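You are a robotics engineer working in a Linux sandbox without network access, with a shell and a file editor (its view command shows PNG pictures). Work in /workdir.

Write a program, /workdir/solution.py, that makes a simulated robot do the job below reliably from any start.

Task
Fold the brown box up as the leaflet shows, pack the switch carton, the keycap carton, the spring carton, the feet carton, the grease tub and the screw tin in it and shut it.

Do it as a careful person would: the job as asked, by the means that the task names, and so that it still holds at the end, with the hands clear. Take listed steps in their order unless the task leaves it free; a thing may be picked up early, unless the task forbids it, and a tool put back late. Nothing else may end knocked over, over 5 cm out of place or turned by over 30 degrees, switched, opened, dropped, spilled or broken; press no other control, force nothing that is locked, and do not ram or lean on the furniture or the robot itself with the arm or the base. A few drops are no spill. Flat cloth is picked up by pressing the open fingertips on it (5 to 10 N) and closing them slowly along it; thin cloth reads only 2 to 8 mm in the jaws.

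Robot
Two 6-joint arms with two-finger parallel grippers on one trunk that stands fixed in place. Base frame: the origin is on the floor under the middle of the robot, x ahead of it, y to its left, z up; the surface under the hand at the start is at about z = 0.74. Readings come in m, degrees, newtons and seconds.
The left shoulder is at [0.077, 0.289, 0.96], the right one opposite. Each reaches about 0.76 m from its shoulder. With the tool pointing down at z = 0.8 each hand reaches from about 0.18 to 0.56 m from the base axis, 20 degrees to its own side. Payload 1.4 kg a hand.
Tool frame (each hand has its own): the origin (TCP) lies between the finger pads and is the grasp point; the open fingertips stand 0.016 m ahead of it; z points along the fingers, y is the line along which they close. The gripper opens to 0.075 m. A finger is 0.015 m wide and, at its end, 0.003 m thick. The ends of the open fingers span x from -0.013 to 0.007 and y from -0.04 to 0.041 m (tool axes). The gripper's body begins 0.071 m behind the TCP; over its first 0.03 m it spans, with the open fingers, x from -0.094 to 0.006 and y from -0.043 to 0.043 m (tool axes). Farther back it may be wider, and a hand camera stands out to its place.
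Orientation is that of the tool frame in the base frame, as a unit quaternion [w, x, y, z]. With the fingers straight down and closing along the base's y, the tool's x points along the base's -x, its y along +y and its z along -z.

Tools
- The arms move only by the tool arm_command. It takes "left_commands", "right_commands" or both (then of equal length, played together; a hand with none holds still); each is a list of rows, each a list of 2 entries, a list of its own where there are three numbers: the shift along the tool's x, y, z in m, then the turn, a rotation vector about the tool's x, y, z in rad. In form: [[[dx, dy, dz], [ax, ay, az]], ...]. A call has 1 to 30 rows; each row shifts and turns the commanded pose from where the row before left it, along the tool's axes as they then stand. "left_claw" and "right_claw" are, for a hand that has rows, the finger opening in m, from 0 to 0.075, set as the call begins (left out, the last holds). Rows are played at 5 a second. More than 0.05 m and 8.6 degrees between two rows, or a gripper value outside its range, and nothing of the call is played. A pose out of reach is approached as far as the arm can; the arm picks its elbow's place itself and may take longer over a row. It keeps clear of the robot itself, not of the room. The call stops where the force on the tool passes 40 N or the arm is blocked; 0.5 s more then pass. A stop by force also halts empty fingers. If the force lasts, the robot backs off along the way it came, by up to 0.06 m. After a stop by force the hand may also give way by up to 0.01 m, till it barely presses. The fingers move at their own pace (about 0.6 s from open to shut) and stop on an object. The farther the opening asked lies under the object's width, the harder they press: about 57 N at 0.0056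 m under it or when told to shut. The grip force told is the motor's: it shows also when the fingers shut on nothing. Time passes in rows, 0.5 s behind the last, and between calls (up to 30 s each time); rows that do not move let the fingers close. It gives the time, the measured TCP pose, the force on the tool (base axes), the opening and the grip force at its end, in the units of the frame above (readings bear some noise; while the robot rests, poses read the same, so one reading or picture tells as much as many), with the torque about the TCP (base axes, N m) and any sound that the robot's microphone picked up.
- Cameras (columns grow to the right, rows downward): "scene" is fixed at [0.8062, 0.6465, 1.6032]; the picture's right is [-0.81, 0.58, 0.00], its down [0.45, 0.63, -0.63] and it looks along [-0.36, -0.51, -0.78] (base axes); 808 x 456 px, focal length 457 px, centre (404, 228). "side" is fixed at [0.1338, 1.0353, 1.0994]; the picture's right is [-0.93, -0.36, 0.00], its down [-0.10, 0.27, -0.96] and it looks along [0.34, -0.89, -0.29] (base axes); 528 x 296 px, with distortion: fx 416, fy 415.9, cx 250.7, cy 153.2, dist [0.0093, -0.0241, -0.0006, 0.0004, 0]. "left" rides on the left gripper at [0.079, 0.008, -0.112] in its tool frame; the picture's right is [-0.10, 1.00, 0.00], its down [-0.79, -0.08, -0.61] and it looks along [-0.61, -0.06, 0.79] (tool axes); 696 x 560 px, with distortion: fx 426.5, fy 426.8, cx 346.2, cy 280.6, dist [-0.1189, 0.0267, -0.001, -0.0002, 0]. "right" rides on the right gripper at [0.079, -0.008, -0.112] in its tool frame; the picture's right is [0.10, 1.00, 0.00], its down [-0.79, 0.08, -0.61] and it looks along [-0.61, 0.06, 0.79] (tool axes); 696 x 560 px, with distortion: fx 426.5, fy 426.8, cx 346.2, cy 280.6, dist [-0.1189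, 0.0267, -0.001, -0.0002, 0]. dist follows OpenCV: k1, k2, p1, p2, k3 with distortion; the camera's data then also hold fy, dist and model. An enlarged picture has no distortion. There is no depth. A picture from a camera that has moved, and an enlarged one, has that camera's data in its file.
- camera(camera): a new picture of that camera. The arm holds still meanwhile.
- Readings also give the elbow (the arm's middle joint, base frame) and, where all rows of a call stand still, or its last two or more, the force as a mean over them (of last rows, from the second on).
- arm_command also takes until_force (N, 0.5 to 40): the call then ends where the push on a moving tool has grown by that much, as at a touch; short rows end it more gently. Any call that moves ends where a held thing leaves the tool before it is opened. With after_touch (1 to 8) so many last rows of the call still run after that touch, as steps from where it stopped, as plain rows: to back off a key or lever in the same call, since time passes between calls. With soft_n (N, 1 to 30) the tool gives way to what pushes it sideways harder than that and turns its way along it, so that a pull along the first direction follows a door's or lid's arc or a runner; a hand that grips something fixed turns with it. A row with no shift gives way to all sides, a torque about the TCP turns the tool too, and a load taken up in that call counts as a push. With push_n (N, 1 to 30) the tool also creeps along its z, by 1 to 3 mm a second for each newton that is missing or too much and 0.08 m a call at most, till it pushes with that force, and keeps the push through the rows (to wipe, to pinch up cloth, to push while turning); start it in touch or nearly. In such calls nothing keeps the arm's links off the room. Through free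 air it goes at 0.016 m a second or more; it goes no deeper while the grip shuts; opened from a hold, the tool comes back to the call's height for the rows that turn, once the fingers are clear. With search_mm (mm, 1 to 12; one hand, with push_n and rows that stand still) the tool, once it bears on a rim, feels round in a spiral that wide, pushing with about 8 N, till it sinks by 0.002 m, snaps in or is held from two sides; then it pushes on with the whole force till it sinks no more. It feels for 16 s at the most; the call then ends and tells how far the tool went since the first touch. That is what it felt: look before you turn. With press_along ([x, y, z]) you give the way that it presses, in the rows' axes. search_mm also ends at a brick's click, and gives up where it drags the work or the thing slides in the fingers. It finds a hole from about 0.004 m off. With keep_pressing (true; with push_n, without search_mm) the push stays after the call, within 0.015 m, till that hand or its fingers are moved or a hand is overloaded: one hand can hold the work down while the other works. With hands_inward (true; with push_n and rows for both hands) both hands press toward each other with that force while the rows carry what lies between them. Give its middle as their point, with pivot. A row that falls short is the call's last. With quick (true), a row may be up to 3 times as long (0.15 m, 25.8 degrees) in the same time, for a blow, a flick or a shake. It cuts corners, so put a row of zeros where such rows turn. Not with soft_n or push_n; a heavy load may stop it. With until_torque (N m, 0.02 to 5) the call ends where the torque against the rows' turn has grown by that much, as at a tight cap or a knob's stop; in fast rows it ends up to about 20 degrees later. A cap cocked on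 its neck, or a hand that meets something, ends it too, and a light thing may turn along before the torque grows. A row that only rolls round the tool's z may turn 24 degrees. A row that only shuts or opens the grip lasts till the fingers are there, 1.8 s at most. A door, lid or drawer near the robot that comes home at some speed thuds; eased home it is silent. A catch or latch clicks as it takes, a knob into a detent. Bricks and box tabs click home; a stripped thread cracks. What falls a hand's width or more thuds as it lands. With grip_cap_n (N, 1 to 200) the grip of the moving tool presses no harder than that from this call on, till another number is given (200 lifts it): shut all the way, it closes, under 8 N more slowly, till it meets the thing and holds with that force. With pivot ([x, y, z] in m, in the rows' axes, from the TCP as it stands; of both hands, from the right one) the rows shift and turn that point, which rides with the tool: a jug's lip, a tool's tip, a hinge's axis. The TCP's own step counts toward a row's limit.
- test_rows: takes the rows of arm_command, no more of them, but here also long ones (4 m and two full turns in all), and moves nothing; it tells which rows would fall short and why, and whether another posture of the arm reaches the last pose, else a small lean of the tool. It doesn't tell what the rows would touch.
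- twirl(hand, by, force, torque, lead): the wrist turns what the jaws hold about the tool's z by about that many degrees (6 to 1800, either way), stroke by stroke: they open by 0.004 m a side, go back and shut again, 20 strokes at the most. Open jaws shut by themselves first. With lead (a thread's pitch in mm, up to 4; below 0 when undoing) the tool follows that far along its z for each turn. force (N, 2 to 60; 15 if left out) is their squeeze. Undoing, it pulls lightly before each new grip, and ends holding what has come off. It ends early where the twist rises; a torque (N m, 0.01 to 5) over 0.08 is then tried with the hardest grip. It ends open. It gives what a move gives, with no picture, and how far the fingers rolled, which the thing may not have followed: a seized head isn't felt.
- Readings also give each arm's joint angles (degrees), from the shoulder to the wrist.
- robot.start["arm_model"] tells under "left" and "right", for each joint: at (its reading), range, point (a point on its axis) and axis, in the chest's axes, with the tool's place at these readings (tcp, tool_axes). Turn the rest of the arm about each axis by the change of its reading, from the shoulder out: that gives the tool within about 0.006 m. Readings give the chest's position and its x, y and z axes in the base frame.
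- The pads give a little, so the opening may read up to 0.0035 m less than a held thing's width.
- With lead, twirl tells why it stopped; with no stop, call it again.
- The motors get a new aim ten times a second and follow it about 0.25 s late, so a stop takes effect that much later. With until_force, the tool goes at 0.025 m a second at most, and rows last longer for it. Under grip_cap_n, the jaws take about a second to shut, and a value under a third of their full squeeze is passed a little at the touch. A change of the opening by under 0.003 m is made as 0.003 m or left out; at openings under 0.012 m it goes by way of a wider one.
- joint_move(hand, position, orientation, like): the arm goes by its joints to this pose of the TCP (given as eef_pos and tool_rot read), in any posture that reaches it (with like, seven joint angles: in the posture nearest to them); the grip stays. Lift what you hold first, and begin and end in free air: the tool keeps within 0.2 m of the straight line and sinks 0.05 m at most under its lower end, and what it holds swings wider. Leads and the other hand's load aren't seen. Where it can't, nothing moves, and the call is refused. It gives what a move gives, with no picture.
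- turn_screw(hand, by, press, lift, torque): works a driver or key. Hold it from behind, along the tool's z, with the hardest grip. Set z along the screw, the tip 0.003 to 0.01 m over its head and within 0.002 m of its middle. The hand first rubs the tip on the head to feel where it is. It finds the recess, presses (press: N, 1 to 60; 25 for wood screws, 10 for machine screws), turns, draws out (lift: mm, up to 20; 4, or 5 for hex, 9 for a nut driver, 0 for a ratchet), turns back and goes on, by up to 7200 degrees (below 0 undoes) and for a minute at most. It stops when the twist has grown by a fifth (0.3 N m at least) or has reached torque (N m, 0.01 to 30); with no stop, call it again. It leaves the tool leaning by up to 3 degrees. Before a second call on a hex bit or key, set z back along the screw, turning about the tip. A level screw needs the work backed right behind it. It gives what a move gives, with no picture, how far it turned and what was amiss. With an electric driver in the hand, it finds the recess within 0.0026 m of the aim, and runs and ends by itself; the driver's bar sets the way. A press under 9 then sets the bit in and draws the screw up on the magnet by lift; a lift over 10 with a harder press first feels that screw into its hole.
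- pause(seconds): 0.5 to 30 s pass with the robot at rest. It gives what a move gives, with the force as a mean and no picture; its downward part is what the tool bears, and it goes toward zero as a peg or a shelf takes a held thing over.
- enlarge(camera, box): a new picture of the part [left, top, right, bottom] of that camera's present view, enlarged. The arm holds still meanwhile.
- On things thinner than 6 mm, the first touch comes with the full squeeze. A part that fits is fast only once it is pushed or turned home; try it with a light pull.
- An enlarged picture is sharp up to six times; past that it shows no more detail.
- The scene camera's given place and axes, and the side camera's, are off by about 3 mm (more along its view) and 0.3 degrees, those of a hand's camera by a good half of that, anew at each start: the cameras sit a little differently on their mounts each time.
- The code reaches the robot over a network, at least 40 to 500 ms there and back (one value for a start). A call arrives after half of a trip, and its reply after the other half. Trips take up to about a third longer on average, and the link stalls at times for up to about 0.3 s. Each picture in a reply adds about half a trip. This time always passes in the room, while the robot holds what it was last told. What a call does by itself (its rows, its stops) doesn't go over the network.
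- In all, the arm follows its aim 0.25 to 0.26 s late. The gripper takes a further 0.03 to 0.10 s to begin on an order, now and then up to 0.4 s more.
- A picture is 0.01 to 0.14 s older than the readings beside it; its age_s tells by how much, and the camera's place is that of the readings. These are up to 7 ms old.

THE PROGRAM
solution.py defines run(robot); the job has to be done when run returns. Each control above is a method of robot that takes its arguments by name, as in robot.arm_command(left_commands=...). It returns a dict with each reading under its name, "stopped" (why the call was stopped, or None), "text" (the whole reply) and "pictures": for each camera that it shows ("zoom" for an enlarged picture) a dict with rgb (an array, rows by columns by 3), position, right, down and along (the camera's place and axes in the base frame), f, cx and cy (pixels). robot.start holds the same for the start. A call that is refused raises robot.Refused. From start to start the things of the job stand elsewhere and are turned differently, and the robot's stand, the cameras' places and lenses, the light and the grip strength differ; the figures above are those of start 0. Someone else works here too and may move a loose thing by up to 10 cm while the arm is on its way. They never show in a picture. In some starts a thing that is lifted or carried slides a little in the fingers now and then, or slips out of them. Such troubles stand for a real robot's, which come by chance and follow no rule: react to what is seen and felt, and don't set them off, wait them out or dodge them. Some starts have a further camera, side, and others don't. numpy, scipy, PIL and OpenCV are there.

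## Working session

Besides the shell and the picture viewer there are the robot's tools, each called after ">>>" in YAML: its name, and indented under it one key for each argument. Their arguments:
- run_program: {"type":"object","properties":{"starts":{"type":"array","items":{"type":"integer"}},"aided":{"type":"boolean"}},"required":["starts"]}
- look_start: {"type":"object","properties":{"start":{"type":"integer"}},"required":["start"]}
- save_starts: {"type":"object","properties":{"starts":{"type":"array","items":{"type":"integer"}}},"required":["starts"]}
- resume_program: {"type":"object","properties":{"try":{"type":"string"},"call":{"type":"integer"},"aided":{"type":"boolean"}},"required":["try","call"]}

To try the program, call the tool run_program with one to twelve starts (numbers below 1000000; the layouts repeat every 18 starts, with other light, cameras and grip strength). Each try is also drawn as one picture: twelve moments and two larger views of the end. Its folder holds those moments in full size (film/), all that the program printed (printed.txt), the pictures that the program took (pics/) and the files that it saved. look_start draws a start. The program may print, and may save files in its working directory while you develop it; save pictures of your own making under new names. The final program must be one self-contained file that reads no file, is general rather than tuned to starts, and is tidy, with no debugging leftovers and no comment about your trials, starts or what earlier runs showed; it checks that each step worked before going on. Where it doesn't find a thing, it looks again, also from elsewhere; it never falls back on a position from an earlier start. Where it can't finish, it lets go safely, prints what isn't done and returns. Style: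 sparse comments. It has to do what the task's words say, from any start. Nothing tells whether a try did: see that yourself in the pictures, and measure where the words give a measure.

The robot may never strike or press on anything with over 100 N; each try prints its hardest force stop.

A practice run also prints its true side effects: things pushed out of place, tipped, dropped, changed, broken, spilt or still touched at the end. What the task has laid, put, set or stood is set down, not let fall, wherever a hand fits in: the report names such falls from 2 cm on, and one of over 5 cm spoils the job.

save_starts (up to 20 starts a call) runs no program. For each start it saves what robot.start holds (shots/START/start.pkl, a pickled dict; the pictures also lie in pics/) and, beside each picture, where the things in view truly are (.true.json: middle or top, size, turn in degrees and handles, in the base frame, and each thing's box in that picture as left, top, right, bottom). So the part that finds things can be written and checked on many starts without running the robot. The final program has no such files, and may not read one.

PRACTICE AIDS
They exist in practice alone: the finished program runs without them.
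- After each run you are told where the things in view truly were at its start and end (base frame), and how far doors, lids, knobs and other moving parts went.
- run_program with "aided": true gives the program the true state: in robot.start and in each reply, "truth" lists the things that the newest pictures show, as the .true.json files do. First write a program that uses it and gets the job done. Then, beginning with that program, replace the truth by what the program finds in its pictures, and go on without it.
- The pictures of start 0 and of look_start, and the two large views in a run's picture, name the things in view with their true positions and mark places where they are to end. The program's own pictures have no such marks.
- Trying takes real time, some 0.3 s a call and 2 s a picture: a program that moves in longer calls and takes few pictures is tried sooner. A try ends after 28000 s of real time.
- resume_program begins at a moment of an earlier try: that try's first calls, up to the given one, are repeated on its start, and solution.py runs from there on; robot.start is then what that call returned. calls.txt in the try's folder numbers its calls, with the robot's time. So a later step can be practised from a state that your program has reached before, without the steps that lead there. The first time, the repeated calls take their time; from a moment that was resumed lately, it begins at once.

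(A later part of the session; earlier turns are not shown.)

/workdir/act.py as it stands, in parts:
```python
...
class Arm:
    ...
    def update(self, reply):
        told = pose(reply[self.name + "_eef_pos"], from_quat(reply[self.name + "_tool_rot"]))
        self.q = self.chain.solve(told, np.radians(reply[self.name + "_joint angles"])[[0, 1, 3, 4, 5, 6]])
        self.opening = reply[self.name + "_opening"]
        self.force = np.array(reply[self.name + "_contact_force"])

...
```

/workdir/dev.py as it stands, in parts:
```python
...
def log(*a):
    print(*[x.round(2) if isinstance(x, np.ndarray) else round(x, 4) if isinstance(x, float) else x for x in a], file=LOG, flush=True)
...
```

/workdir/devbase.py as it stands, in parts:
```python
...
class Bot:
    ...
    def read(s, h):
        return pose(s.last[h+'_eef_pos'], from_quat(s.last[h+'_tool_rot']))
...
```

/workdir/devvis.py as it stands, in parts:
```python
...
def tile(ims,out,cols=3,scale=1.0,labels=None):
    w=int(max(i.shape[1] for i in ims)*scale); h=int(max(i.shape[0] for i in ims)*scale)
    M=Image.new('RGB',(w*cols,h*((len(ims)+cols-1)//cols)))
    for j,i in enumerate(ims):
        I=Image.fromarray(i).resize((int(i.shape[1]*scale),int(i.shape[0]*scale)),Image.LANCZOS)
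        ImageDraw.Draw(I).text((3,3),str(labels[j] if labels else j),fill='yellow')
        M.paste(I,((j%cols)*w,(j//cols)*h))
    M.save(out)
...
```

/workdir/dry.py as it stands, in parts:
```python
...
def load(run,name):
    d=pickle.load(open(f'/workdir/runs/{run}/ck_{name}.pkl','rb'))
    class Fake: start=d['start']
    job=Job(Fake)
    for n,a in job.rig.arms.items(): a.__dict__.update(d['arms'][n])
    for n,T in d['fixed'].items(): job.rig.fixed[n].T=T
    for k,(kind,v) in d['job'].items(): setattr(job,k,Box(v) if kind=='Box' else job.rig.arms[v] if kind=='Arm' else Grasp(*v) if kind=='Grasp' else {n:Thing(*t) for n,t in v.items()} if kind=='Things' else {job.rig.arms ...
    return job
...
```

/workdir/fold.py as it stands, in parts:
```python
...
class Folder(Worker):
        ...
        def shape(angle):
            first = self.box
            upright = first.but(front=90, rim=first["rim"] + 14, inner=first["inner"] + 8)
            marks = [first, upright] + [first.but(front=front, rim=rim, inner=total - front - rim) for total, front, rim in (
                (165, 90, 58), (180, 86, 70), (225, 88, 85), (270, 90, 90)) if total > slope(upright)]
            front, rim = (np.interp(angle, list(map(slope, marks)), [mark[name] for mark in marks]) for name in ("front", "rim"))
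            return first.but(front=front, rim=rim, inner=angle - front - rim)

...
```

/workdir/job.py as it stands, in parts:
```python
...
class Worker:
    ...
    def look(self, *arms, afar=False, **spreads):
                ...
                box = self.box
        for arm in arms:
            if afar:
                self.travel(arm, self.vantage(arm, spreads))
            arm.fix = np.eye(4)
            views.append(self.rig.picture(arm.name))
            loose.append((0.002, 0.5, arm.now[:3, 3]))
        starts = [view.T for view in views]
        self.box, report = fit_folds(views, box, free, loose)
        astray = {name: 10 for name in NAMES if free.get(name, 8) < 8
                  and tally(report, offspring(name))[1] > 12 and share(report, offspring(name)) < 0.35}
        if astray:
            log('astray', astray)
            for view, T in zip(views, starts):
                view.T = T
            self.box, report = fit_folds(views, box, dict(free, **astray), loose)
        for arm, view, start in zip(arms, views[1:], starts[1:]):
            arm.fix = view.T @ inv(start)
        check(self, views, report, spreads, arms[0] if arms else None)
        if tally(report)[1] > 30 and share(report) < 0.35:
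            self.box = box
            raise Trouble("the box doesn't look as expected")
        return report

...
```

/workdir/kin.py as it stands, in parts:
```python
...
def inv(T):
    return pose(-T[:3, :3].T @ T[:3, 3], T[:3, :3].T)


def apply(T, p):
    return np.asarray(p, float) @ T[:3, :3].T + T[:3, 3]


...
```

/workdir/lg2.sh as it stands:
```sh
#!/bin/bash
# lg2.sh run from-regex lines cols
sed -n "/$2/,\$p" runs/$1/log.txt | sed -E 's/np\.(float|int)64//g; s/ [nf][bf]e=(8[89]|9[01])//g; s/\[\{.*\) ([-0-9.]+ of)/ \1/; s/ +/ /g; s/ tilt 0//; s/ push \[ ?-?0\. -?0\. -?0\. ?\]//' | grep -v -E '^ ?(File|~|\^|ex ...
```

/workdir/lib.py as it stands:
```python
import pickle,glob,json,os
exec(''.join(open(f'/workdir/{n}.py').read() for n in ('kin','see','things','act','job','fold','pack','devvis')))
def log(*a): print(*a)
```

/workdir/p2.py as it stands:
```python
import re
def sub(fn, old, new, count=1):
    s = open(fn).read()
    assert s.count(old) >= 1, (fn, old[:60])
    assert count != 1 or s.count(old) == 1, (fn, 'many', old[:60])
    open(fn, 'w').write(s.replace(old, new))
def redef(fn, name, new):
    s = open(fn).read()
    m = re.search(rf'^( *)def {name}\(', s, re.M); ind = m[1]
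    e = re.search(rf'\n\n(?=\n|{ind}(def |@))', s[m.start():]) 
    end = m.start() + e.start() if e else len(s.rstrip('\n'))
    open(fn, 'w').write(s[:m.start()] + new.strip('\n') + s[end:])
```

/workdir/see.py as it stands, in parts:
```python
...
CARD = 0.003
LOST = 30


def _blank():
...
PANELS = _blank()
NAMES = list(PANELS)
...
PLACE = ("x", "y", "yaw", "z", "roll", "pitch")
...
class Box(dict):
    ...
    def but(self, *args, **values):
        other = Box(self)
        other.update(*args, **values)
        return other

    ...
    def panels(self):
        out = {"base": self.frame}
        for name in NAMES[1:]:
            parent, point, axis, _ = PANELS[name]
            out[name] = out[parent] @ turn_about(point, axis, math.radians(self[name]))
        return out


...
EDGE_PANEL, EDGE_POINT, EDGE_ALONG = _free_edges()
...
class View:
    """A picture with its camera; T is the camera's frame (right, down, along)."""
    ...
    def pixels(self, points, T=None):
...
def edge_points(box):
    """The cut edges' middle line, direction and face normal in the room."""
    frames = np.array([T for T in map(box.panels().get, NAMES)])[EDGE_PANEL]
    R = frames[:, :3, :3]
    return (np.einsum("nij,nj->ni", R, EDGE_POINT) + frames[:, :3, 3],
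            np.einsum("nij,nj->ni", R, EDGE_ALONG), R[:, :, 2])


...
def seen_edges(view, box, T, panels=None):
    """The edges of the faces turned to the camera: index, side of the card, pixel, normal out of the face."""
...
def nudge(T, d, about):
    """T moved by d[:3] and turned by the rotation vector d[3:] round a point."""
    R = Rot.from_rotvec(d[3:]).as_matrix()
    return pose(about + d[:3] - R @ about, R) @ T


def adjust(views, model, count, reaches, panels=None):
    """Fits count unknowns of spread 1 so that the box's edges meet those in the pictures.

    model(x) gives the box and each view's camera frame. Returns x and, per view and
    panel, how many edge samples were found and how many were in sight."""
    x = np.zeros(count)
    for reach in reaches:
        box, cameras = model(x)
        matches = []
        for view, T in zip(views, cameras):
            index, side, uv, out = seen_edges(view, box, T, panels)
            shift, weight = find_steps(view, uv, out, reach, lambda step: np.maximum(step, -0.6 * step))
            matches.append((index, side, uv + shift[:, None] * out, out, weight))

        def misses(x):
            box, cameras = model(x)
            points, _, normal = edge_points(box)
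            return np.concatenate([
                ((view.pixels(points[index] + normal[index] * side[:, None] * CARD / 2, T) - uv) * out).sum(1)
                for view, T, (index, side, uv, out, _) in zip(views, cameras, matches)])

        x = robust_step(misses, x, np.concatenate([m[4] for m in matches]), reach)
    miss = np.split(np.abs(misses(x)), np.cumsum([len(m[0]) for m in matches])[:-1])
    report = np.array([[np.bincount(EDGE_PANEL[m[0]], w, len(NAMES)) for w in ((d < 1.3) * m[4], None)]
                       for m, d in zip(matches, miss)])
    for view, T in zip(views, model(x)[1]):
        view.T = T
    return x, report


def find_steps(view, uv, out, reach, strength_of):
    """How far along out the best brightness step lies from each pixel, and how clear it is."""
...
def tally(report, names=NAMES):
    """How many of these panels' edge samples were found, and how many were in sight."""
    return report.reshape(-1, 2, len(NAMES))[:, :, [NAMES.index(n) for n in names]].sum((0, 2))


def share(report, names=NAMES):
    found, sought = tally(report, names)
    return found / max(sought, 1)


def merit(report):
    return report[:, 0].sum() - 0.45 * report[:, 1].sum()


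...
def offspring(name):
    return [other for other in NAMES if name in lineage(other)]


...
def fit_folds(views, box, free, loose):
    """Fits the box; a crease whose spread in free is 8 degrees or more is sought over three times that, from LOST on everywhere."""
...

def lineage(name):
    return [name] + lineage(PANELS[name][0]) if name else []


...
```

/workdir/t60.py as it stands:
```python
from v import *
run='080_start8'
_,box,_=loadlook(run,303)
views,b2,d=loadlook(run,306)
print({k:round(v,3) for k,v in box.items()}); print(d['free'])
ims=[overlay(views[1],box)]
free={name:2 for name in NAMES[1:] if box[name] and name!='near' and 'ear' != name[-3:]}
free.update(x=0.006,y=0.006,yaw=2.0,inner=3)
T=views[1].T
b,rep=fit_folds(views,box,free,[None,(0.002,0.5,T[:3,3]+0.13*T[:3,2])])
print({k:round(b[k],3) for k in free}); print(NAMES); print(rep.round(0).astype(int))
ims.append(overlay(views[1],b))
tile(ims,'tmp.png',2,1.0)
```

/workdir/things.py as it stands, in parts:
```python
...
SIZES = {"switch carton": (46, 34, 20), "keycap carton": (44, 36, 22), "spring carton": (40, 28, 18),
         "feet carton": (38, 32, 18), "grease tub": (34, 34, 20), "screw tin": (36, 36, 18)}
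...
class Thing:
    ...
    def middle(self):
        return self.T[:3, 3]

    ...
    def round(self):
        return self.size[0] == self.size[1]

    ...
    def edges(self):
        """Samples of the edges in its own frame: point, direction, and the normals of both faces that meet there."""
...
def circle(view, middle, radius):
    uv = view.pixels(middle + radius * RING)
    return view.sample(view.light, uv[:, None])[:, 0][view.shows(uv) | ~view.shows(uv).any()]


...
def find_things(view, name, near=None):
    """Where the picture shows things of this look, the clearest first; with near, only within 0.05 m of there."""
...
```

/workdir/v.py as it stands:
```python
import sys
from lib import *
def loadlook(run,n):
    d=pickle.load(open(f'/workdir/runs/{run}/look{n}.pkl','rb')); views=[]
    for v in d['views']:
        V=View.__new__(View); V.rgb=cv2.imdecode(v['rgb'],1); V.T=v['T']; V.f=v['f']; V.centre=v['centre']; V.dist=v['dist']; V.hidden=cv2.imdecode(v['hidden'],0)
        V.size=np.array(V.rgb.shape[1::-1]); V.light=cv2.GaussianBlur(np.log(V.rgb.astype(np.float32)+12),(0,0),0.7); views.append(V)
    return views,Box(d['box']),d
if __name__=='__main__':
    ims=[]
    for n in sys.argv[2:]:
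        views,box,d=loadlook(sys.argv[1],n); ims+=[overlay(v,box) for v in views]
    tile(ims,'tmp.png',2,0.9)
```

View /workdir/tmp.png

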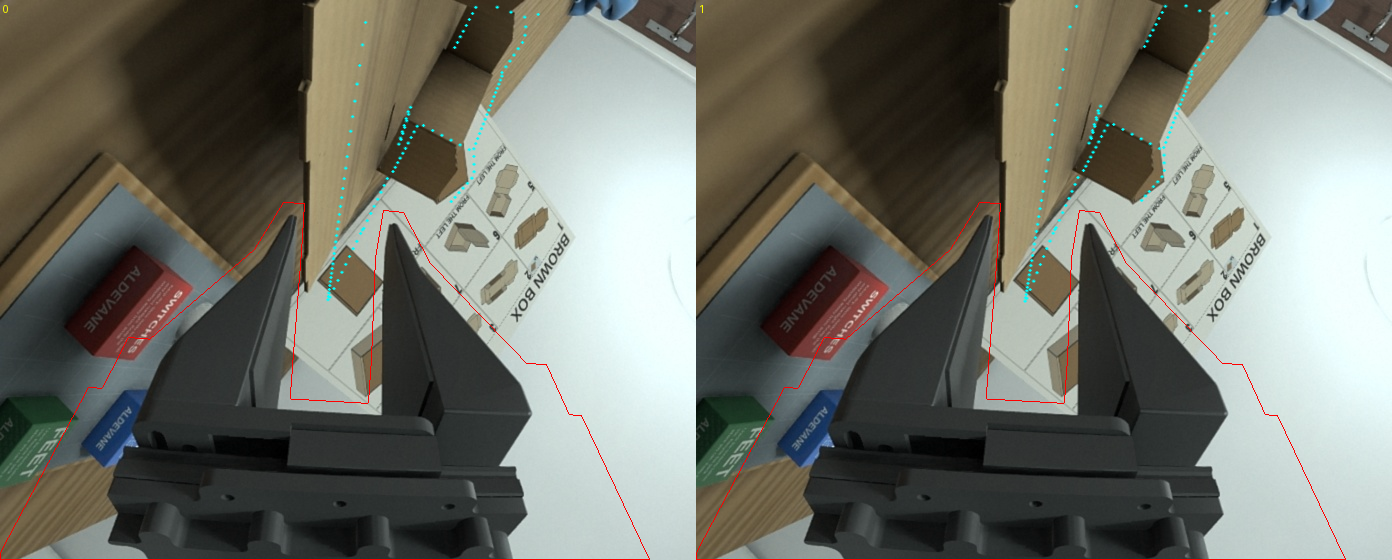

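```bash
cd /workdir && ./lg2.sh 080_start5 'CHECKPOINT 12' 16 200; ./lg2.sh 080_start9 'CHECKPOINT 12' 16 200 | tail -8; ./lg2.sh 080_start5 'CHECKPOINT 4' 16 170;  ./lg2.sh 080_start5 'CHECKPOINT 11' 12 170
```

```text
CHECKPOINT 12 call 802
choose the foot of the box right (-15, 1, 40) 4.1 of 16
look 805 0.68/275 0.66/70 [0.3 0.3 1.2] err -18.4 5.9 0.2 rim=82/87 inner=98/92
choose the lid's back left (-10, 1, 60) 5.3 of 13
[27] lower 23 | x 0.4023 y 0.0931 yaw -4.6 z 0.741 front=90 inner=92 rim=87 back=83 lid=44
 left tip [ 0.8 68.3 73.8] lag [0.8 0.7 0.4] push [ 0. -1.6 -0.3] F [ 0.9 3.1 -0.5] open 68.0 grip 0.6
choose the tuck right (0, 1) -7.5 of 5
[28] tucking | x 0.4027 y 0.0939 yaw -4.6 z 0.741 tuck=114 rim=87 back=86 lid=74 inner=92 front=90
 right tip [ -0.5 -58.6 83.7] lag [-0.5 -0.8 0.2] push [-0. 5. -0.5] F [ 0.2 -5.4 1. ] open 0.0 grip 0.0
 left tip [ 0.2 52.9 60.9] lag [0.2 0.2 0.1] push [-0. -4.5 -2. ] F [0.1 4.6 0.6] open 68.2 grip 1.2
 left tip [-0.4 49.6 50.4] lag [-0.4 1.3 0.3] push [ 0. 0. -1.4] F [-1. 1.9 3.5] open 67.8 grip 0.0
look 918 0.70/93 err -15.5 1.5 0.4 rim=82/87 inner=98/92 back=89/? lid=91/89 tuck=90/91
CHECKPOINT 13 call 918
[29] end | x 0.4019 y 0.0947 yaw -4.7 z 0.741 rim=87 front=90 tuck=91 inner=92 lid=89
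choose the tuck right (0, 1) -7.5 of 5
[24] tucking | x 0.3940 y 0.1049 yaw -4.1 z 0.741 tuck=114 rim=86 back=86 lid=75 inner=93 front=90
 right tip [ 4.4 -60.5 83.6] lag [ 4.4 -2.7 0.1] push [0. 6. 0.5] F [-0.4 -8. 1.3] open 0.0 grip 0.1
 left tip [ 1.5 53.4 60.7] lag [ 1.5 0.7 -0.2] push [ 0. -5.5 -0.9] F [-0.4 7. -0.2] open 68.3 grip 0.9
 left tip [ 0.1 49.7 48.9] lag [ 0.1 1.5 -1.1] push [ 0. 0. -2.7] F [-1.7 2. 3.6] open 67.9 grip 0.0
look 852 0.66/80 err -12.5 0.6 -0.5 rim=82/86 inner=98/93 back=90/89 lid=104/? tuck=90/89
CHECKPOINT 13 call 852
[25] end | x 0.3936 y 0.1045 yaw -3.7 z 0.741 rim=86 front=90 inner=93 tuck=89 back=89
CHECKPOINT 4 call 501
 right tip [ 0.5 -77.2 21.7] lag [0.5 0.8 2.2] push [ 0.2 -0.4 1.5] F [-0.1 -0.5 -0.4] open 8.6 grip 54.7
look 510 0.73/45 err -15.3 3.7 -0.6 rim=82/89 inner=98/91
choose the near wing panel left ((36, (-62.0), (65.0 13.7 of 27
astray {'near wing': 10}
look 514 0.64/197 0.52/155 [-0.7 0.9 0.3] err -16.1 6.4 0.2 rim=82/89 inner=98/91 near wing=-29/1
TROUBLE folding the wings the left hand can't reach [0.239 0.263 0.928]
[22] trouble | x 0.4380 y 0.1017 yaw 12.0 z 0.742 inner=91 front=90 rim=89 near wing=1 near=89 far=89
 left tip [-139.5 178.2 174.1] lag [-0.4 -0.9 -1.6] F [ 0.5 -0.2 0.3] open 36.0 grip 0.1
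 right tip [ -4.7 -79.6 17. ] lag [-1.8 1. -2.5] push [ 0. 0. -10.] F [-1.3 -0.5 10.3] open 8.6 grip 54.8
choose a place to look from left [[-0.6634 0.6428 0.383 0.27 ]
 [ 0. -1.8 of 360
choose a place to look from right [[-0.1228 -0.9848 0.1228 0.3 ]
 [-0. -1.6 of 371
astray {'lid': 10}
look 529 0.65/216 0.66/102 0.66/192 [-0.5 -0.3 -0.7] err -15.8 5.9 0.5 rim=82/88 back=32/? lid=36/32 tuck=-1/2 near wing=2/1 far wing=3/1
CHECKPOINT 11 call 753
choose the screw tin right (75, 15, (0.06)) -2.1 of 20
choose a place for the screw tin right <<run_path>.Thing object at 0x7f708f7753 -0.6 of 137
things 755 screw tin scr L 1.21 [-12, 3, 0]
 right tip [ 192.3 -251.6 27.5] lag [ 4.6 0.1 11.9] F [-0. 0.2 -0.1] open 0.0 grip 35.2
TROUBLE packing the screw tin the screw tin was missed
[26] trouble | x 0.4020 y 0.0945 yaw -4.4 z 0.741 tuck=62 near wing=88 front=90 rim=87 inner=92 far=89
 left tip [-129.7 303.9 256.8] lag [ 0.4 -2.5 2. ] F [-0.2 0.1 0.9] open 26.1 grip 0.0
 right tip [ 192.3 -251.6 27.5] lag [ 4.6 0.1 11.9] F [-0. 0.2 -0.1] open 0.0 grip 35.2
look 775 0.67/275 err -18.5 6.2 0.2 rim=82/87 inner=98/92
things 777 swi P 1.09 [-17, 9, -2] -1 key P 1.02 [-14, 4, -2] -1 spr P 0.96 [-13, 4, -2] 4 fee P 1.06 [-17, 5, -2] 3 gre P 1.26 [-17, 6, -2] scr L 1.26 [-18, 6, 0]
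choose the screw tin right (0, 15, (0.06)) -3.9 of 18
```

```bash
cd /workdir && python3 - <<'EOF'
import pickle
for n in (755,777):
    d=pickle.load(open(f'runs/080_start5/things{n}.pkl','rb'))
    print([ (t['name'],t['centre']) for t in d['truth'] if 'screw' in t['name']])
EOF
sed -n '755,763p' runs/080_start5/calls.txt | cut -c1-260; sed -n 1,135p things.py
```

```text
[('screw tin', [0.57, -0.165, 0.761])]
[('screw tin', [0.575, -0.165, 0.761])]
755 1577.7 s camera
756 1579.4 s arm_command
757 1580.5 s arm_command
758 1581.6 s arm_command
759 1582.7 s arm_command
760 1583.8 s arm_command
761 1585.3 s arm_command
762 1586.4 s arm_command
763 1587.5 s arm_command


# ---------------------------------------------------------------- the things to pack

SIZES = {"switch carton": (46, 34, 20), "keycap carton": (44, 36, 22), "spring carton": (40, 28, 18),
         "feet carton": (38, 32, 18), "grease tub": (34, 34, 20), "screw tin": (36, 36, 18)}
ROUND = ("grease tub", "screw tin")
RING = np.array([rot(EZ, degrees) @ EX for degrees in range(0, 360, 10)])
BOARD = 0.012
PITCH = 0.002
GROUND = np.stack(np.meshgrid(np.arange(0.25, 0.68, PITCH), np.arange(-0.45, 0.32, PITCH), [TABLE + 0.024], indexing="ij"), -1)[:, :, 0]


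class Thing:
    def __init__(self, name, T, size=None, score=0.0):
        self.name, self.T, self.score = name, T, score
        self.size = np.array(SIZES[name]) / 1000 if size is None else size

    @property
    def middle(self):
        return self.T[:3, 3]

    @property
    def top(self):
        return self.middle + EZ * self.size[2] / 2

    @property
    def round(self):
        return self.size[0] == self.size[1]

    def width(self, turn):
        """How wide it is in a hand that is turned that far from its length."""
        return self.size[1 if self.round else 1 - turn % 180 // 90]

    def at(self, T):
        return Thing(self.name, T, self.size, self.score)

    def gap(self, points):
        p = apply(inv(self.T), points)
        out = np.c_[np.hypot(p[:, 0], p[:, 1]), np.abs(p[:, 2])] - self.size[1:] / 2 if self.round else np.abs(p) - self.size / 2
        return (np.linalg.norm(np.maximum(out, 0), axis=1) + np.minimum(out.max(1), 0)).min()

    def edges(self):
        """Samples of the edges in its own frame: point, direction, and the normals of both faces that meet there."""
        half, out = self.size / 2, []
        if self.round:
            out = [(d * half[0] + EZ * half[2], np.cross(EZ, d), EZ, -EZ) for d in RING]
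        else:
            for a, b in itertools.product((EX, -EX, EY, -EY), (EY, -EY, EZ, -EZ)):
                along = np.cross(a, b)
                if along.any() and not (b[1] and a[1]):
                    n = round(abs(along @ self.size) / 0.004)
                    out += [((a + b + along * (2 * k + 1 - n) / n) * half, along, a, b) for k in range(n)]
        return map(np.array, zip(*out))


def tint(light, name):
    """About 1 where a picture has the thing's colour and 0 round it; for the round ones, how white it is."""
    r, g, b = np.moveaxis(light, -1, 0)
    return {"switch carton": (r - g - 0.8 * np.abs(g - b)) / 0.6, "keycap carton": (b - r - 0.15) / 0.5,
            "spring carton": (2 * g - b - r - 0.15 - 2 * np.maximum(g - r, 0)) / 0.55,
            "feet carton": (g - np.maximum(r, b)) / 0.25}.get(name, light.min(-1) / 0.6)


def patches(view, name):
    """The middles of patches on the table that have the thing's colour and about its size."""
    uv = view.pixels(GROUND)
    shown, colour = view.shows(uv), tint(view.sample(view.light, uv), name)
    if name in ROUND:
        filled = np.where(shown, colour, np.median(colour[shown]) if shown.any() else 0)
        colour = colour - cv2.medianBlur((25 * filled).astype(np.uint8), 35) / 25
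    mask = cv2.morphologyEx(((colour > 0.5) & shown).astype(np.uint8), cv2.MORPH_CLOSE, np.ones((3, 3)))
    _, _, stats, middles = cv2.connectedComponentsWithStats(cv2.morphologyEx(mask, cv2.MORPH_OPEN, np.ones((2, 2))))
    area = stats[:, 4] * (1000 * PITCH) ** 2
    return [GROUND[0, 0] + PITCH * np.r_[middles[i][::-1], 0] for i in np.argsort(-area)
            if i and 130 < area[i] < 3600 and stats[i, 2:4].max() * PITCH < 0.1][:6]


def circle(view, middle, radius):
    uv = view.pixels(middle + radius * RING)
    return view.sample(view.light, uv[:, None])[:, 0][view.shows(uv) | ~view.shows(uv).any()]


def footing(view, middle):
    """The height of what a thing stands on: the board's mat is grey, the table and the card are brown."""
    light = circle(view, middle - 0.018 * EZ, 0.036)
    return TABLE + (BOARD if np.mean(light[:, 0] - light[:, 2] < 0.24) > 0.4 else CARD / 2)


def outline_scores(view, maps, thing, shifts):
    """How well the thing's edges show, for each shift of it."""
    points, along, first, second = thing.edges()
    R, points = thing.T[:3, :3], apply(thing.T, points)
    faces = np.array([((view.T[:3, 3] - points) * (normal @ R.T)).sum(1) > 0 for normal in (first, second)])
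    points, along, outer = points[faces.any(0)], along[faces.any(0)] @ R.T, ~faces.all(0)[faces.any(0)]
    uv = view.pixels(points)
    tangent = view.pixels(points + 0.001 * along) - uv
    out = np.c_[-tangent[:, 1], tangent[:, 0]]
    out *= np.sign((out * (uv - view.pixels(thing.top if thing.round else thing.middle))).sum(1))[:, None]
    uv = view.pixels(points + shifts[:, None])
    score = map_score(view, maps[0], uv[:, outer], out[outer]) + map_score(view, maps[1], uv, out)
    return score / (view.shows(uv).sum(1) + 0.3 * len(points))


def find_things(view, name, near=None):
    """Where the picture shows things of this look, the clearest first; with near, only within 0.05 m of there."""
    middles = [m for m in patches(view, name) if near is None or np.linalg.norm((m - near)[:2]) < 0.05]
    if not middles:
        return []
    blur = 0.001 * view.f[0] / np.linalg.norm(middles[0] - view.T[:3, 3])
    grey = edge_maps(view, blur)
    maps = edge_maps(view, blur, 0.6 * tint(view.light, name)), 0.7 * np.maximum(grey, np.roll(grey, 6, 0))
    shifts = np.array([(a, b, 0) for a in np.arange(-0.021, 0.022, 0.0015) for b in np.arange(-0.021, 0.022, 0.0015)])
    upright = np.array(SIZES[name]) / 1000
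    shapes = [(upright, 1), (upright * [0.8, 0.8, 1], 1) if name in ROUND else (upright[[1, 2, 0]], 0.75), (upright[[0, 2, 1]], 0.75)]
    found = []
    for middle in middles:
        foot, best = footing(view, middle), Thing(name, pose(middle))
        for size, weight in shapes:
            for yaw in [0] if size[0] == size[1] else range(0, 180, 5) if best.score < 0.9 * weight else []:
                thing = Thing(name, pose([*middle[:2], foot + size[2] / 2], rot(EZ, yaw)), size)
                scores = weight * outline_scores(view, maps, thing, shifts)
                if scores.max() > best.score:
                    best = Thing(name, shifted(thing.T, shifts[scores.argmax()]), None if thing.round else size, scores.max())
        if name in ROUND:
            inside, outside = (circle(view, best.top, radius).min(1) for radius in (0.009, 0.03))
            best.score *= np.clip((np.percentile(inside, 60) - np.percentile(outside, 75)) / 0.25, 0, 1)
        found.append(best)
    return sorted((thing for thing in found if thing.score > (0.72 if name in ROUND else 0.42)), key=lambda thing: -thing.score)


def shine(view, thing):
    """How much a round thing's rim differs from its label: little for the tub, much for the tin."""
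    rim, label = (circle(view, thing.top, radius).mean(1) for radius in (0.0155, 0.011))
    return np.median(np.abs(rim - np.percentile(label, 70)))
```

```bash
cd /workdir && cat > tv.py <<'EOF'
import sys
from v import *
def loadthings(run,n):
    d=pickle.load(open(f'/workdir/runs/{run}/things{n}.pkl','rb')); v=d['views'][0]
    V=View.__new__(View); V.rgb=cv2.imdecode(v['rgb'],1); V.T=v['T']; V.f=v['f']; V.centre=v['centre']; V.dist=v['dist']; V.hidden=cv2.imdecode(v['hidden'],0)
    V.size=np.array(V.rgb.shape[1::-1]); V.light=cv2.GaussianBlur(np.log(V.rgb.astype(np.float32)+12),(0,0),0.7)
    return V,d
if __name__=='__main__':
    ims=[]
    for n in sys.argv[2:]:
        V,d=loadthings(sys.argv[1],n); im=V.rgb.copy()
        for name in ([d['name']] if d['name'] else SIZES):
            for t in find_things(V,name)[:1]:
                print(name,t.middle.round(4),t.size,round(t.score,2))
                for p in V.pixels(apply(t.T,next(t.edges()))): cv2.circle(im,tuple(int(x) for x in p),1,(255,0,0),-1)
        ims.append(im)
    ims.append(np.array(Image.open(f'runs/{sys.argv[1]}/shot26.jpg')))
    tile(ims,'tmp.png',2,0.9)
EOF
python3 tv.py 080_start5 755; grep "^things" runs/080_start5/log.txt | cut -c1-200 | sed -n '1p;10,14p'; grep -A0 "open 3[0-9]\.[0-9] grip" runs/080_start5/log.txt | cut -c1-130 | tail -14
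```

```text
screw tin [ 0.5577 -0.1622  0.761 ] [0.036 0.036 0.018] 1.13
things 630   swi L 0.81 [-13, 1, 0] 0 key L 0.91 [-12, 3, 0] -5 spr L 0.92 [-15, 3, 0] 10 fee L 0.76 [-13, 2, 0] 0 gre L 1.24 [-14, 3, 0] scr L 1.26 [-13, 4, 0]
things 730 grease tub  gre L 1.24 [-16, 5, 0]
things 753 grease tub  gre P 1.26 [-14, 6, -2]
things 755 screw tin  scr L 1.21 [-12, 3, 0]
things 777   swi P 1.09 [-17, 9, -2] -1 key P 1.02 [-14, 4, -2] -1 spr P 0.96 [-13, 4, -2] 4 fee P 1.06 [-17, 5, -2] 3 gre P 1.26 [-17, 6, -2] scr L 1.26 [-18, 6, 0]
things 779 screw tin  scr L 1.25 [-16, 4, 0]
--
     right tip [-6.4 35.1 11.6] lag [-1.4 -0.9  5.7] push [0. 0. 0.] F [-0.5  0.8  3.7] open 39.4 grip 16.3
--
     right tip [   0.9 -271.8   14.7] lag [-0.5 -1.2 -0.9] push [0. 0. 0.] F [-0.6  0.9  1.1] open 31.0 grip 16.1
--
     right tip [-58.7 -24.4   7.6] lag [-2.7 -0.4  3.1] push [0. 0. 0.] F [-1.8 -2.4  3. ] open 31.0 grip 16.5
--
     right tip [  87.  -177.1   14.5] lag [ 1.6 -0.8 -1.1] push [0. 0. 0.] F [-0.2  0.8  1. ] open 32.6 grip 16.7
--
     right tip [ 46.  -25.1   5.6] lag [-2.  -1.1  1. ] push [0. 0. 0.] F [1.4 1.9 4.6] open 32.6 grip 16.4
--
     right tip [ 192.5 -248.1   12.3] lag [-2.2 -0.2 -3.2] push [0. 0. 0.] F [-2.8 -2.   1.8] open 34.7 grip 16.2
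--
     right tip [ -6.4 -18.9   7.4] lag [-2.4 -0.9  2.9] push [0. 0. 0.] F [ 0.4 -0.3  2.9] open 34.7 grip 15.8
```

View /workdir/tmp.png

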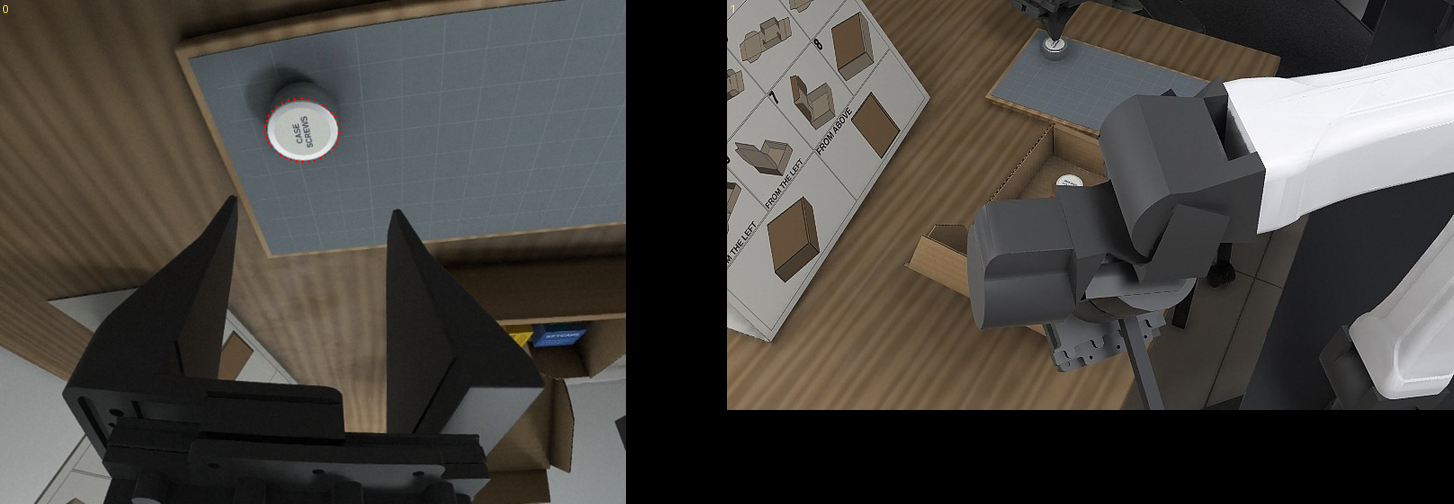

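```bash
cd /workdir && cat lib.py | head -20; cp see.py see_v1.py; cat > bench.py <<'EOF'
import sys,glob,os,time
from v import *
import multiprocessing as mp
def old_refit(views, box, free, loose):
    starts = [view.T for view in views]
    b, report = fit_folds(views, box, free, loose)
    astray = {name: 10 for name in NAMES if free.get(name, 8) < 8
              and tally(report, offspring(name))[1] > 12 and share(report, offspring(name)) < 0.35}
    if astray:
        for view, T in zip(views, starts): view.T = T
        b, report = fit_folds(views, box, dict(free, **astray), loose)
    return b, report
F = globals().get('refit', old_refit)
def cases():
    out=[]
    for run in ['078_start4','078_start6','078_start7','080_start5','080_start9','080_start10']:
        L=open(f'runs/{run}/log.txt').read().split('\n')
        for i,l in enumerate(L):
            w=l.split()
            if l.startswith('look') and '/' in w[3] and w[4][0]=='[' and not L[i-1].startswith('astray') and L[i-1].startswith('choose the') and 'panel' in L[i-1]:
                sh,n=w[3].split('/')
                if float(sh)>=0.5 and int(n)>50: out.append((run,int(w[1]),L[i-1].split('choose the ')[1].split(' panel')[0]))
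    return out
def one(a):
    run,n,name,k=a
    views,ref,d=loadlook(run,n); rng=np.random.default_rng(n+k)
    Ts=[v.T for v in views]
    free={m:2 for m in NAMES[1:] if ref[m] and not (ref[m] in (90,82,98))}
    free.update(dict(x=0.006,y=0.006,yaw=2.0),**d['free'])
    g=[1,2.5][k%2]
    box=ref.but({m:ref[m]+rng.normal()*s*g*(0.7 if m not in PLACE else 0.25) for m,s in free.items()})
    about=Ts[1][:3,3]+0.135*Ts[1][:3,2]
    views[1].T=nudge(Ts[1],g*rng.normal(size=6)*np.r_[[0.0012]*3,[0.005]*3],about)
    def rel(b,T): return apply(inv(T)@b.panels()[name],PANELS[name][3].mean(0))
    e0=np.linalg.norm(rel(box,views[1].T)-rel(ref,Ts[1]))
    t=time.time(); b,rep=F(views,box,free,[None,(0.002,0.5,about)])
    return name,g,1000*e0,1000*np.linalg.norm(rel(b,views[1].T)-rel(ref,Ts[1])),time.time()-t,run,n
if __name__=='__main__':
    C=[c+(k,) for c in cases() for k in range(2)]
    with mp.Pool(2) as p: R=p.map(one,C,4)
    for g in (1,2.5):
        e0=np.array([r[2] for r in R if r[1]==g]); e=np.array([r[3] for r in R if r[1]==g])
        print(g,len(e),'prior median',np.median(e0).round(1),'post median',np.median(e).round(2),'>2mm',(e>2).sum(),'>4mm',(e>4).sum(),'>8mm',(e>8).sum(),'time',np.mean([r[4] for r in R if r[1]==g]).round(2))
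    print([(r[0],r[1],round(r[2]),round(r[3]),r[5][4:],r[6]) for r in R if r[3]>4])
EOF
time python3 bench.py
```

```text
import pickle,glob,json,os
exec(''.join(open(f'/workdir/{n}.py').read() for n in ('kin','see','things','act','job','fold','pack','devvis')))
def log(*a): print(*a)
1 71 prior median 3.0 post median 1.61 >2mm 22 >4mm 5 >8mm 1 time 0.3
2.5 71 prior median 8.1 post median 4.07 >2mm 63 >4mm 37 >8mm 8 time 0.8
[('near', 2.5, 15, 4, 'start4', 81), ('near', 2.5, 8, 6, 'start4', 104), ('far', 2.5, 8, 10, 'start4', 157), ('inner', 2.5, 10, 5, 'start4', 282), ('tuck', 1, 10, 9, 'start4', 441), ('tuck', 2.5, 20, 16, 'start4', 441), ('tuck', 2.5, 13, 6, 'start4', 530), ('near', 2.5, 11, 5, 'start6', 96), ('near', 2.5, 11, 7, 'start6', 120), ('near', 2.5, 6, 4, 'start6', 143), ('far front ear', 2.5, 9, 6, 'start6', 153), ('near front ear', 2.5, 10, 5, 'start6', 219), ('inner', 2.5, 5, 5, 'start6', 326), ('tuck', 2.5, 15, 4, 'start6', 492), ('near wing', 2.5, 15, 6, 'start6', 524), ('tuck', 2.5, 17, 56, 'start6', 600), ('near', 2.5, 5, 4, 'start7', 149), ('far front ear', 2.5, 8, 6, 'start7', 161), ('near back ear', 2.5, 9, 6, 'start7', 224), ('inner', 2.5, 8, 5, 'start7', 306), ('tuck', 1, 18, 6, 'start7', 571), ('near', 2.5, 5, 4, 'start5', 151), ('far front ear', 2.5, 12, 15, 'start5', 162), ('near back ear', 2.5, 13, 5, 'start5', 227), ('far back ear', 2.5, 7, 8, 'start5', 270), ('near', 2.5, 5, 4, 'start5', 295), ('inner', 2.5, 14, 35, 'start5', 315), ('near wing', 2.5, 12, 8, 'start5', 541), ('far wing', 1, 7, 5, 'start5', 571), ('tuck', 2.5, 18, 42, 'start5', 600), ('near', 2.5, 16, 5, 'start9', 106), ('far front ear', 2.5, 5, 5, 'start9', 156), ('near front ear', 1, 7, 5, 'start9', 219), ('near front ear', 2.5, 10, 6, 'start9', 219), ('near back ear', 2.5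, 12, 4, 'start9', 237), ('far back ear', 2.5, 15, 9, 'start9', 279), ('inner', 2.5, 12, 6, 'start9', 319), ('near wing', 2.5, 13, 7, 'start9', 507), ('far wing', 2.5, 13, 5, 'start9', 535), ('near', 2.5, 10, 4, 'start10', 148), ('near back ear', 2.5, 7, 4, 'start10', 220), ('near wing', 1, 6, 6, 'start10', 493)]
real	0m41.191s
user	1m20.314s
sys	0m0.375s
```

```bash
cd /workdir && grep -n "seen_edges\|find_steps\|profiles(" see.py job.py things.py pack.py devvis.py | cut -c1-170; cat > ed.py <<'EOF'
from p2 import *
sub('see.py', """            index, side, uv, out = seen_edges(view, box, T, panels)
            shift, weight = find_steps(view, uv, out, reach, lambda step: np.maximum(step, -0.6 * step))
            matches.append((index, side, uv + shift[:, None] * out, out, weight))
""", """            index, side, uv, out = seen_edges(view, box, T, panels)
            # Close to a camera the coarse passes search over more pixels.
            close = view.f[0] / FINE / ((edge_points(box)[0][index] - T[:3, 3]) @ T[:3, 2])
            scale = np.clip(close, 1, min(reach / 2, WIDE))[:, None]
            shift, weight = find_steps(view, uv, out * scale, reach, lambda step: np.maximum(step, -0.6 * step))
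            matches.append((index, side, uv + shift[:, None] * out * scale, out / scale, weight))
""")
sub('see.py', "LOST = 30\n", "LOST = 30\nFINE, WIDE = float(os.environ.get('FINE', 1300)), float(os.environ.get('WIDE', 3))\n")
sub('see.py', "def lineage(name):", '''def refit(views, box, free, loose):
    """Fits the box; creases whose panels don't show are sought more widely, and moved if more edges are found so."""
    starts = [view.T for view in views]
    first, report = fit_folds(views, box, free, loose)
    astray = {name: 10 for name in NAMES if free.get(name, 8) < 8
              and tally(report, offspring(name))[1] > 12 and share(report, offspring(name)) < 0.35}
    if astray:
        ends = [view.T for view in views]
        for view, T in zip(views, starts):
            view.T = T
        other, found = fit_folds(views, box, dict(free, **astray), loose)
        log('astray', astray, tally(report), tally(found))
        if tally(found)[0] > tally(report)[0] + 10 and merit(found) > merit(report):
            return other, found
        for view, T in zip(views, ends):
            view.T = T
    return first, report


def lineage(name):''')
sub('job.py', """        self.box, report = fit_folds(views, box, free, loose)
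        astray = {name: 10 for name in NAMES if free.get(name, 8) < 8
                  and tally(report, offspring(name))[1] > 12 and share(report, offspring(name)) < 0.35}
        if astray:
            log('astray', astray)
            for view, T in zip(views, starts):
                view.T = T
            self.box, report = fit_folds(views, box, dict(free, **astray), loose)
""", """        self.box, report = refit(views, box, free, loose)
""")
sub('bench.py', "import multiprocessing as mp\n", "import multiprocessing as mp, lib\nlib.log=lambda *a:None\n")
sub('bench.py', "    print([(r[0]", "    if len(sys.argv)>1: print([(r[0]")
EOF
python3 ed.py; for e in "WIDE=1" "FINE=1700" "FINE=1100" "FINE=700 WIDE=4"; do echo $e; env $e python3 bench.py; done
```

```text
see.py:188:def seen_edges(view, box, T, panels=None):
see.py:207:def profiles(view, uv, out, reach):
see.py:233:            index, side, uv, out = seen_edges(view, box, T, panels)
see.py:234:            shift, weight = find_steps(view, uv, out, reach, lambda step: np.maximum(step, -0.6 * step))
see.py:253:def find_steps(view, uv, out, reach, strength_of):
see.py:257:    offsets, step = profiles(view, uv, out, reach)
see.py:343:            uv, out = seen_edges(view, box, view.T, shown)[2:]
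see.py:393:    index, side, uv, out = seen_edges(view, box, view.T)
see.py:465:        found = [find_steps(view, uv, out, reach, lambda step: -step - 0.06) for view in views]
job.py:271:        seen = {view: seen_edges(view, box, view.T) for arm in views for view in views[arm]}
devvis.py:4:    idx,side,uv,out=seen_edges(view,box,view.T)
WIDE=1
1 71 prior median 3.0 post median 1.69 >2mm 25 >4mm 7 >8mm 1 time 0.32
2.5 71 prior median 8.1 post median 4.15 >2mm 64 >4mm 37 >8mm 8 time 0.87
FINE=1700
1 71 prior median 3.0 post median 1.66 >2mm 23 >4mm 4 >8mm 1 time 0.34
2.5 71 prior median 8.1 post median 3.96 >2mm 63 >4mm 34 >8mm 7 time 0.84
FINE=1100
1 71 prior median 3.0 post median 1.75 >2mm 26 >4mm 6 >8mm 0 time 0.27
2.5 71 prior median 8.1 post median 3.69 >2mm 60 >4mm 33 >8mm 6 time 0.79
FINE=700 WIDE=4
1 71 prior median 3.0 post median 1.62 >2mm 26 >4mm 3 >8mm 0 time 0.22
2.5 71 prior median 8.1 post median 3.67 >2mm 60 >4mm 32 >8mm 4 time 0.81
```

```bash
cd /workdir && python3 - <<'EOF'
from p2 import *
sub('bench.py', "    t=time.time(); b,rep", "    t=time.time(); idx,side,uv,out=seen_edges(views[1],ref,Ts[1]); b,rep")
sub('bench.py', "1000*np.linalg.norm(rel(b,views[1].T)-rel(ref,Ts[1])),", "px(views[1],b,ref,Ts[1],idx,out,name),")
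sub('bench.py', "def one(a):", """def px(v,b,ref,T,idx,out,name):
    m=np.isin(EDGE_PANEL[idx],[NAMES.index(name)])
    if m.sum()<5: m[:]=True
    P=edge_points(ref)[0][idx]; depth=(P-T[:3,3])@T[:3,2]
    d=((v.pixels(edge_points(b)[0][idx])-v.pixels(P,T))*out).sum(1)*depth/v.f[0]*1000
    return np.sqrt(np.mean(d[m]**2))
def one(a):""")
sub('bench.py', "for k in range(2)]", "for k in range(4)]")
EOF
for e in "WIDE=1" "FINE=1700" "FINE=1100" "FINE=700 WIDE=4" "FINE=500 WIDE=6"; do echo $e; env $e python3 bench.py; done
```

```text
WIDE=1
1 142 prior median 3.1 post median 0.24 >2mm 19 >4mm 7 >8mm 0 time 0.28
2.5 142 prior median 7.9 post median 1.21 >2mm 52 >4mm 28 >8mm 7 time 0.79
FINE=1700
1 142 prior median 3.1 post median 0.22 >2mm 13 >4mm 5 >8mm 1 time 0.26
2.5 142 prior median 7.9 post median 0.77 >2mm 41 >4mm 22 >8mm 2 time 0.74
FINE=1100
1 142 prior median 3.1 post median 0.22 >2mm 17 >4mm 6 >8mm 1 time 0.23
2.5 142 prior median 7.9 post median 0.86 >2mm 40 >4mm 19 >8mm 3 time 0.7
FINE=700 WIDE=4
1 142 prior median 3.1 post median 0.27 >2mm 16 >4mm 5 >8mm 0 time 0.23
2.5 142 prior median 7.9 post median 0.99 >2mm 36 >4mm 18 >8mm 1 time 0.71
FINE=500 WIDE=6
1 142 prior median 3.1 post median 0.22 >2mm 14 >4mm 5 >8mm 0 time 0.22
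2.5 142 prior median 7.9 post median 1.05 >2mm 42 >4mm 20 >8mm 2 time 0.75
```

```bash
cd /workdir && python3 - <<'EOF'
from p2 import *
redef('see.py','refit','''def refit(views, box, free, loose):
    """Fits the box. Where panels don't show, it begins anew from farther off, and keeps that if more edges are found so."""
    def attempt(box, free):
        for view, T in zip(views, starts):
            view.T = T
        return *fit_folds(views, box, free, loose), [view.T for view in views]

    starts, chance = [view.T for view in views], np.random.default_rng(0)
    best = first = attempt(box, free)
    astray = {name: 10 for name in NAMES if free.get(name, 8) < 8 and any(
        tally(part, offspring(name))[1] > 12 and share(part, offspring(name)) < ASTRAY for part in (first[1], first[1][-1]))}
    others = [attempt(box, dict(free, **astray))] if astray else []
    if astray and max(free.values()) < 8:
        draws = chance.normal(size=(DRAWS, len(free))) * [spread * (0.5 if key in PLACE else 1.5) for key, spread in free.items()]
        others += [attempt(box.but({key: box[key] + d for key, d in zip(free, draw)}), free) for draw in np.r_[draws, -draws]]
    for other in others:
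        if tally(other[1])[0] > tally(first[1])[0] + 10 and merit(other[1]) > merit(best[1]):
            best = other
    if astray: log('astray', list(astray), tally(first[1]), tally(best[1]))
    for view, T in zip(views, best[2]):
        view.T = T
    return best[:2]
''')
sub('see.py', "FINE, WIDE = float(os.environ.get('FINE', 1300)), float(os.environ.get('WIDE', 3))", "FINE, WIDE, ASTRAY, DRAWS = 1000, 4, float(os.environ.get('ASTRAY', 0.35)), int(os.environ.get('DRAWS', 5))")
EOF
for e in "DRAWS=0" "DRAWS=5"; do echo $e; env $e python3 bench.py 1; done; python3 - <<'EOF'
import os
os.chdir('/workdir')
s=open('t60.py').read().replace('fit_folds(','refit(')
exec(s)
EOF
```

```text
DRAWS=0
1 142 prior median 3.1 post median 0.21 >2mm 14 >4mm 6 >8mm 1 time 0.35
2.5 142 prior median 7.9 post median 0.93 >2mm 40 >4mm 15 >8mm 3 time 0.97
[('far front ear', 2.5, 4, 5, 'start4', 135), ('near', 2.5, 7, 6, 'start6', 96), ('near', 1, 4, 7, 'start6', 143), ('near', 2.5, 6, 7, 'start6', 143), ('near', 1, 2, 7, 'start6', 143), ('near', 2.5, 8, 7, 'start6', 143), ('far front ear', 2.5, 11, 7, 'start6', 153), ('far front ear', 2.5, 8, 7, 'start7', 161), ('tuck', 2.5, 35, 4, 'start7', 571), ('near', 2.5, 1, 18, 'start5', 295), ('far wing', 1, 7, 11, 'start5', 571), ('far front ear', 2.5, 5, 7, 'start9', 156), ('far front ear', 1, 4, 5, 'start9', 156), ('far front ear', 2.5, 11, 10, 'start9', 156), ('near front ear', 1, 7, 5, 'start9', 219), ('near front ear', 2.5, 10, 6, 'start9', 219), ('near back ear', 2.5, 12, 7, 'start9', 237), ('far wing', 2.5, 6, 4, 'start9', 535), ('near wing', 1, 6, 7, 'start10', 493), ('near wing', 2.5, 5, 5, 'start10', 493), ('far wing', 2.5, 6, 16, 'start10', 522)]
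DRAWS=5
1 142 prior median 3.1 post median 0.22 >2mm 16 >4mm 7 >8mm 1 time 0.62
2.5 142 prior median 7.9 post median 0.91 >2mm 36 >4mm 14 >8mm 3 time 1.61
[('far front ear', 1, 6, 6, 'start4', 135), ('near', 2.5, 7, 6, 'start6', 96), ('near', 1, 4, 7, 'start6', 143), ('near', 2.5, 6, 7, 'start6', 143), ('near', 1, 2, 7, 'start6', 143), ('near', 2.5, 8, 7, 'start6', 143), ('near front ear', 2.5, 12, 7, 'start6', 219), ('far front ear', 2.5, 8, 7, 'start7', 161), ('tuck', 2.5, 35, 4, 'start7', 571), ('near', 2.5, 1, 18, 'start5', 295), ('far wing', 1, 7, 11, 'start5', 571), ('far front ear', 2.5, 5, 7, 'start9', 156), ('far front ear', 1, 4, 5, 'start9', 156), ('far front ear', 2.5, 11, 10, 'start9', 156), ('near front ear', 1, 7, 5, 'start9', 219), ('near front ear', 2.5, 10, 6, 'start9', 219), ('near back ear', 2.5, 12, 7, 'start9', 237), ('far wing', 2.5, 6, 4, 'start9', 535), ('near wing', 1, 6, 7, 'start10', 493), ('near wing', 2.5, 5, 5, 'start10', 493), ('far wing', 2.5, 6, 16, 'start10', 522)]
{'x': np.float64(0.389), 'y': np.float64(0.192), 'yaw': np.float64(-6.059), 'z': np.float64(0.024), 'roll': np.float64(-13.699), 'pitch': np.float64(0.375), 'front': np.float64(0.917), 'rim': 0.0, 'inner': 0.0, 'back': np.float64(13.217), 'lid': np.float64(-0.337), 'tuck': 0.0, 'near': np.float64(88.211), 'near front ear': np.float64(87.395), 'near back ear': np.float64(100.505), 'near wing': 0.0, 'far': np.float64(82.949), 'far front ear': np.float64(88.055), 'far back ear': np.float64(88.546), 'far wing': 0.0}
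{'inner': 3}
astray ['far'] [157.1998 274.    ] [157.1998 274.    ]
{'front': np.float64(-2.429), 'back': np.float64(13.004), 'lid': np.float64(-0.201), 'far': np.float64(83.038), 'x': np.float64(0.39), 'y': np.float64(0.192), 'yaw': np.float64(-6.034), 'inner': np.float64(-3.429)}
['base', 'front', 'rim', 'inner', 'back', 'lid', 'tuck', 'near', 'near front ear', 'near back ear', 'near wing', 'far', 'far front ear', 'far back ear', 'far wing']
[[[ 0  0  0  1 14  3 24  0  0  3 15 11  0 19 26]
  [ 0  0  0 13 18  4 24  1  0  4 20 13  0 25 28]]

 [[ 2  4  0 19  0  0  0  0  0  0  0  0 11  6  0]
  [12  9  1 40  0  0  0  0  4  0  0 17 25 16  0]]]
```

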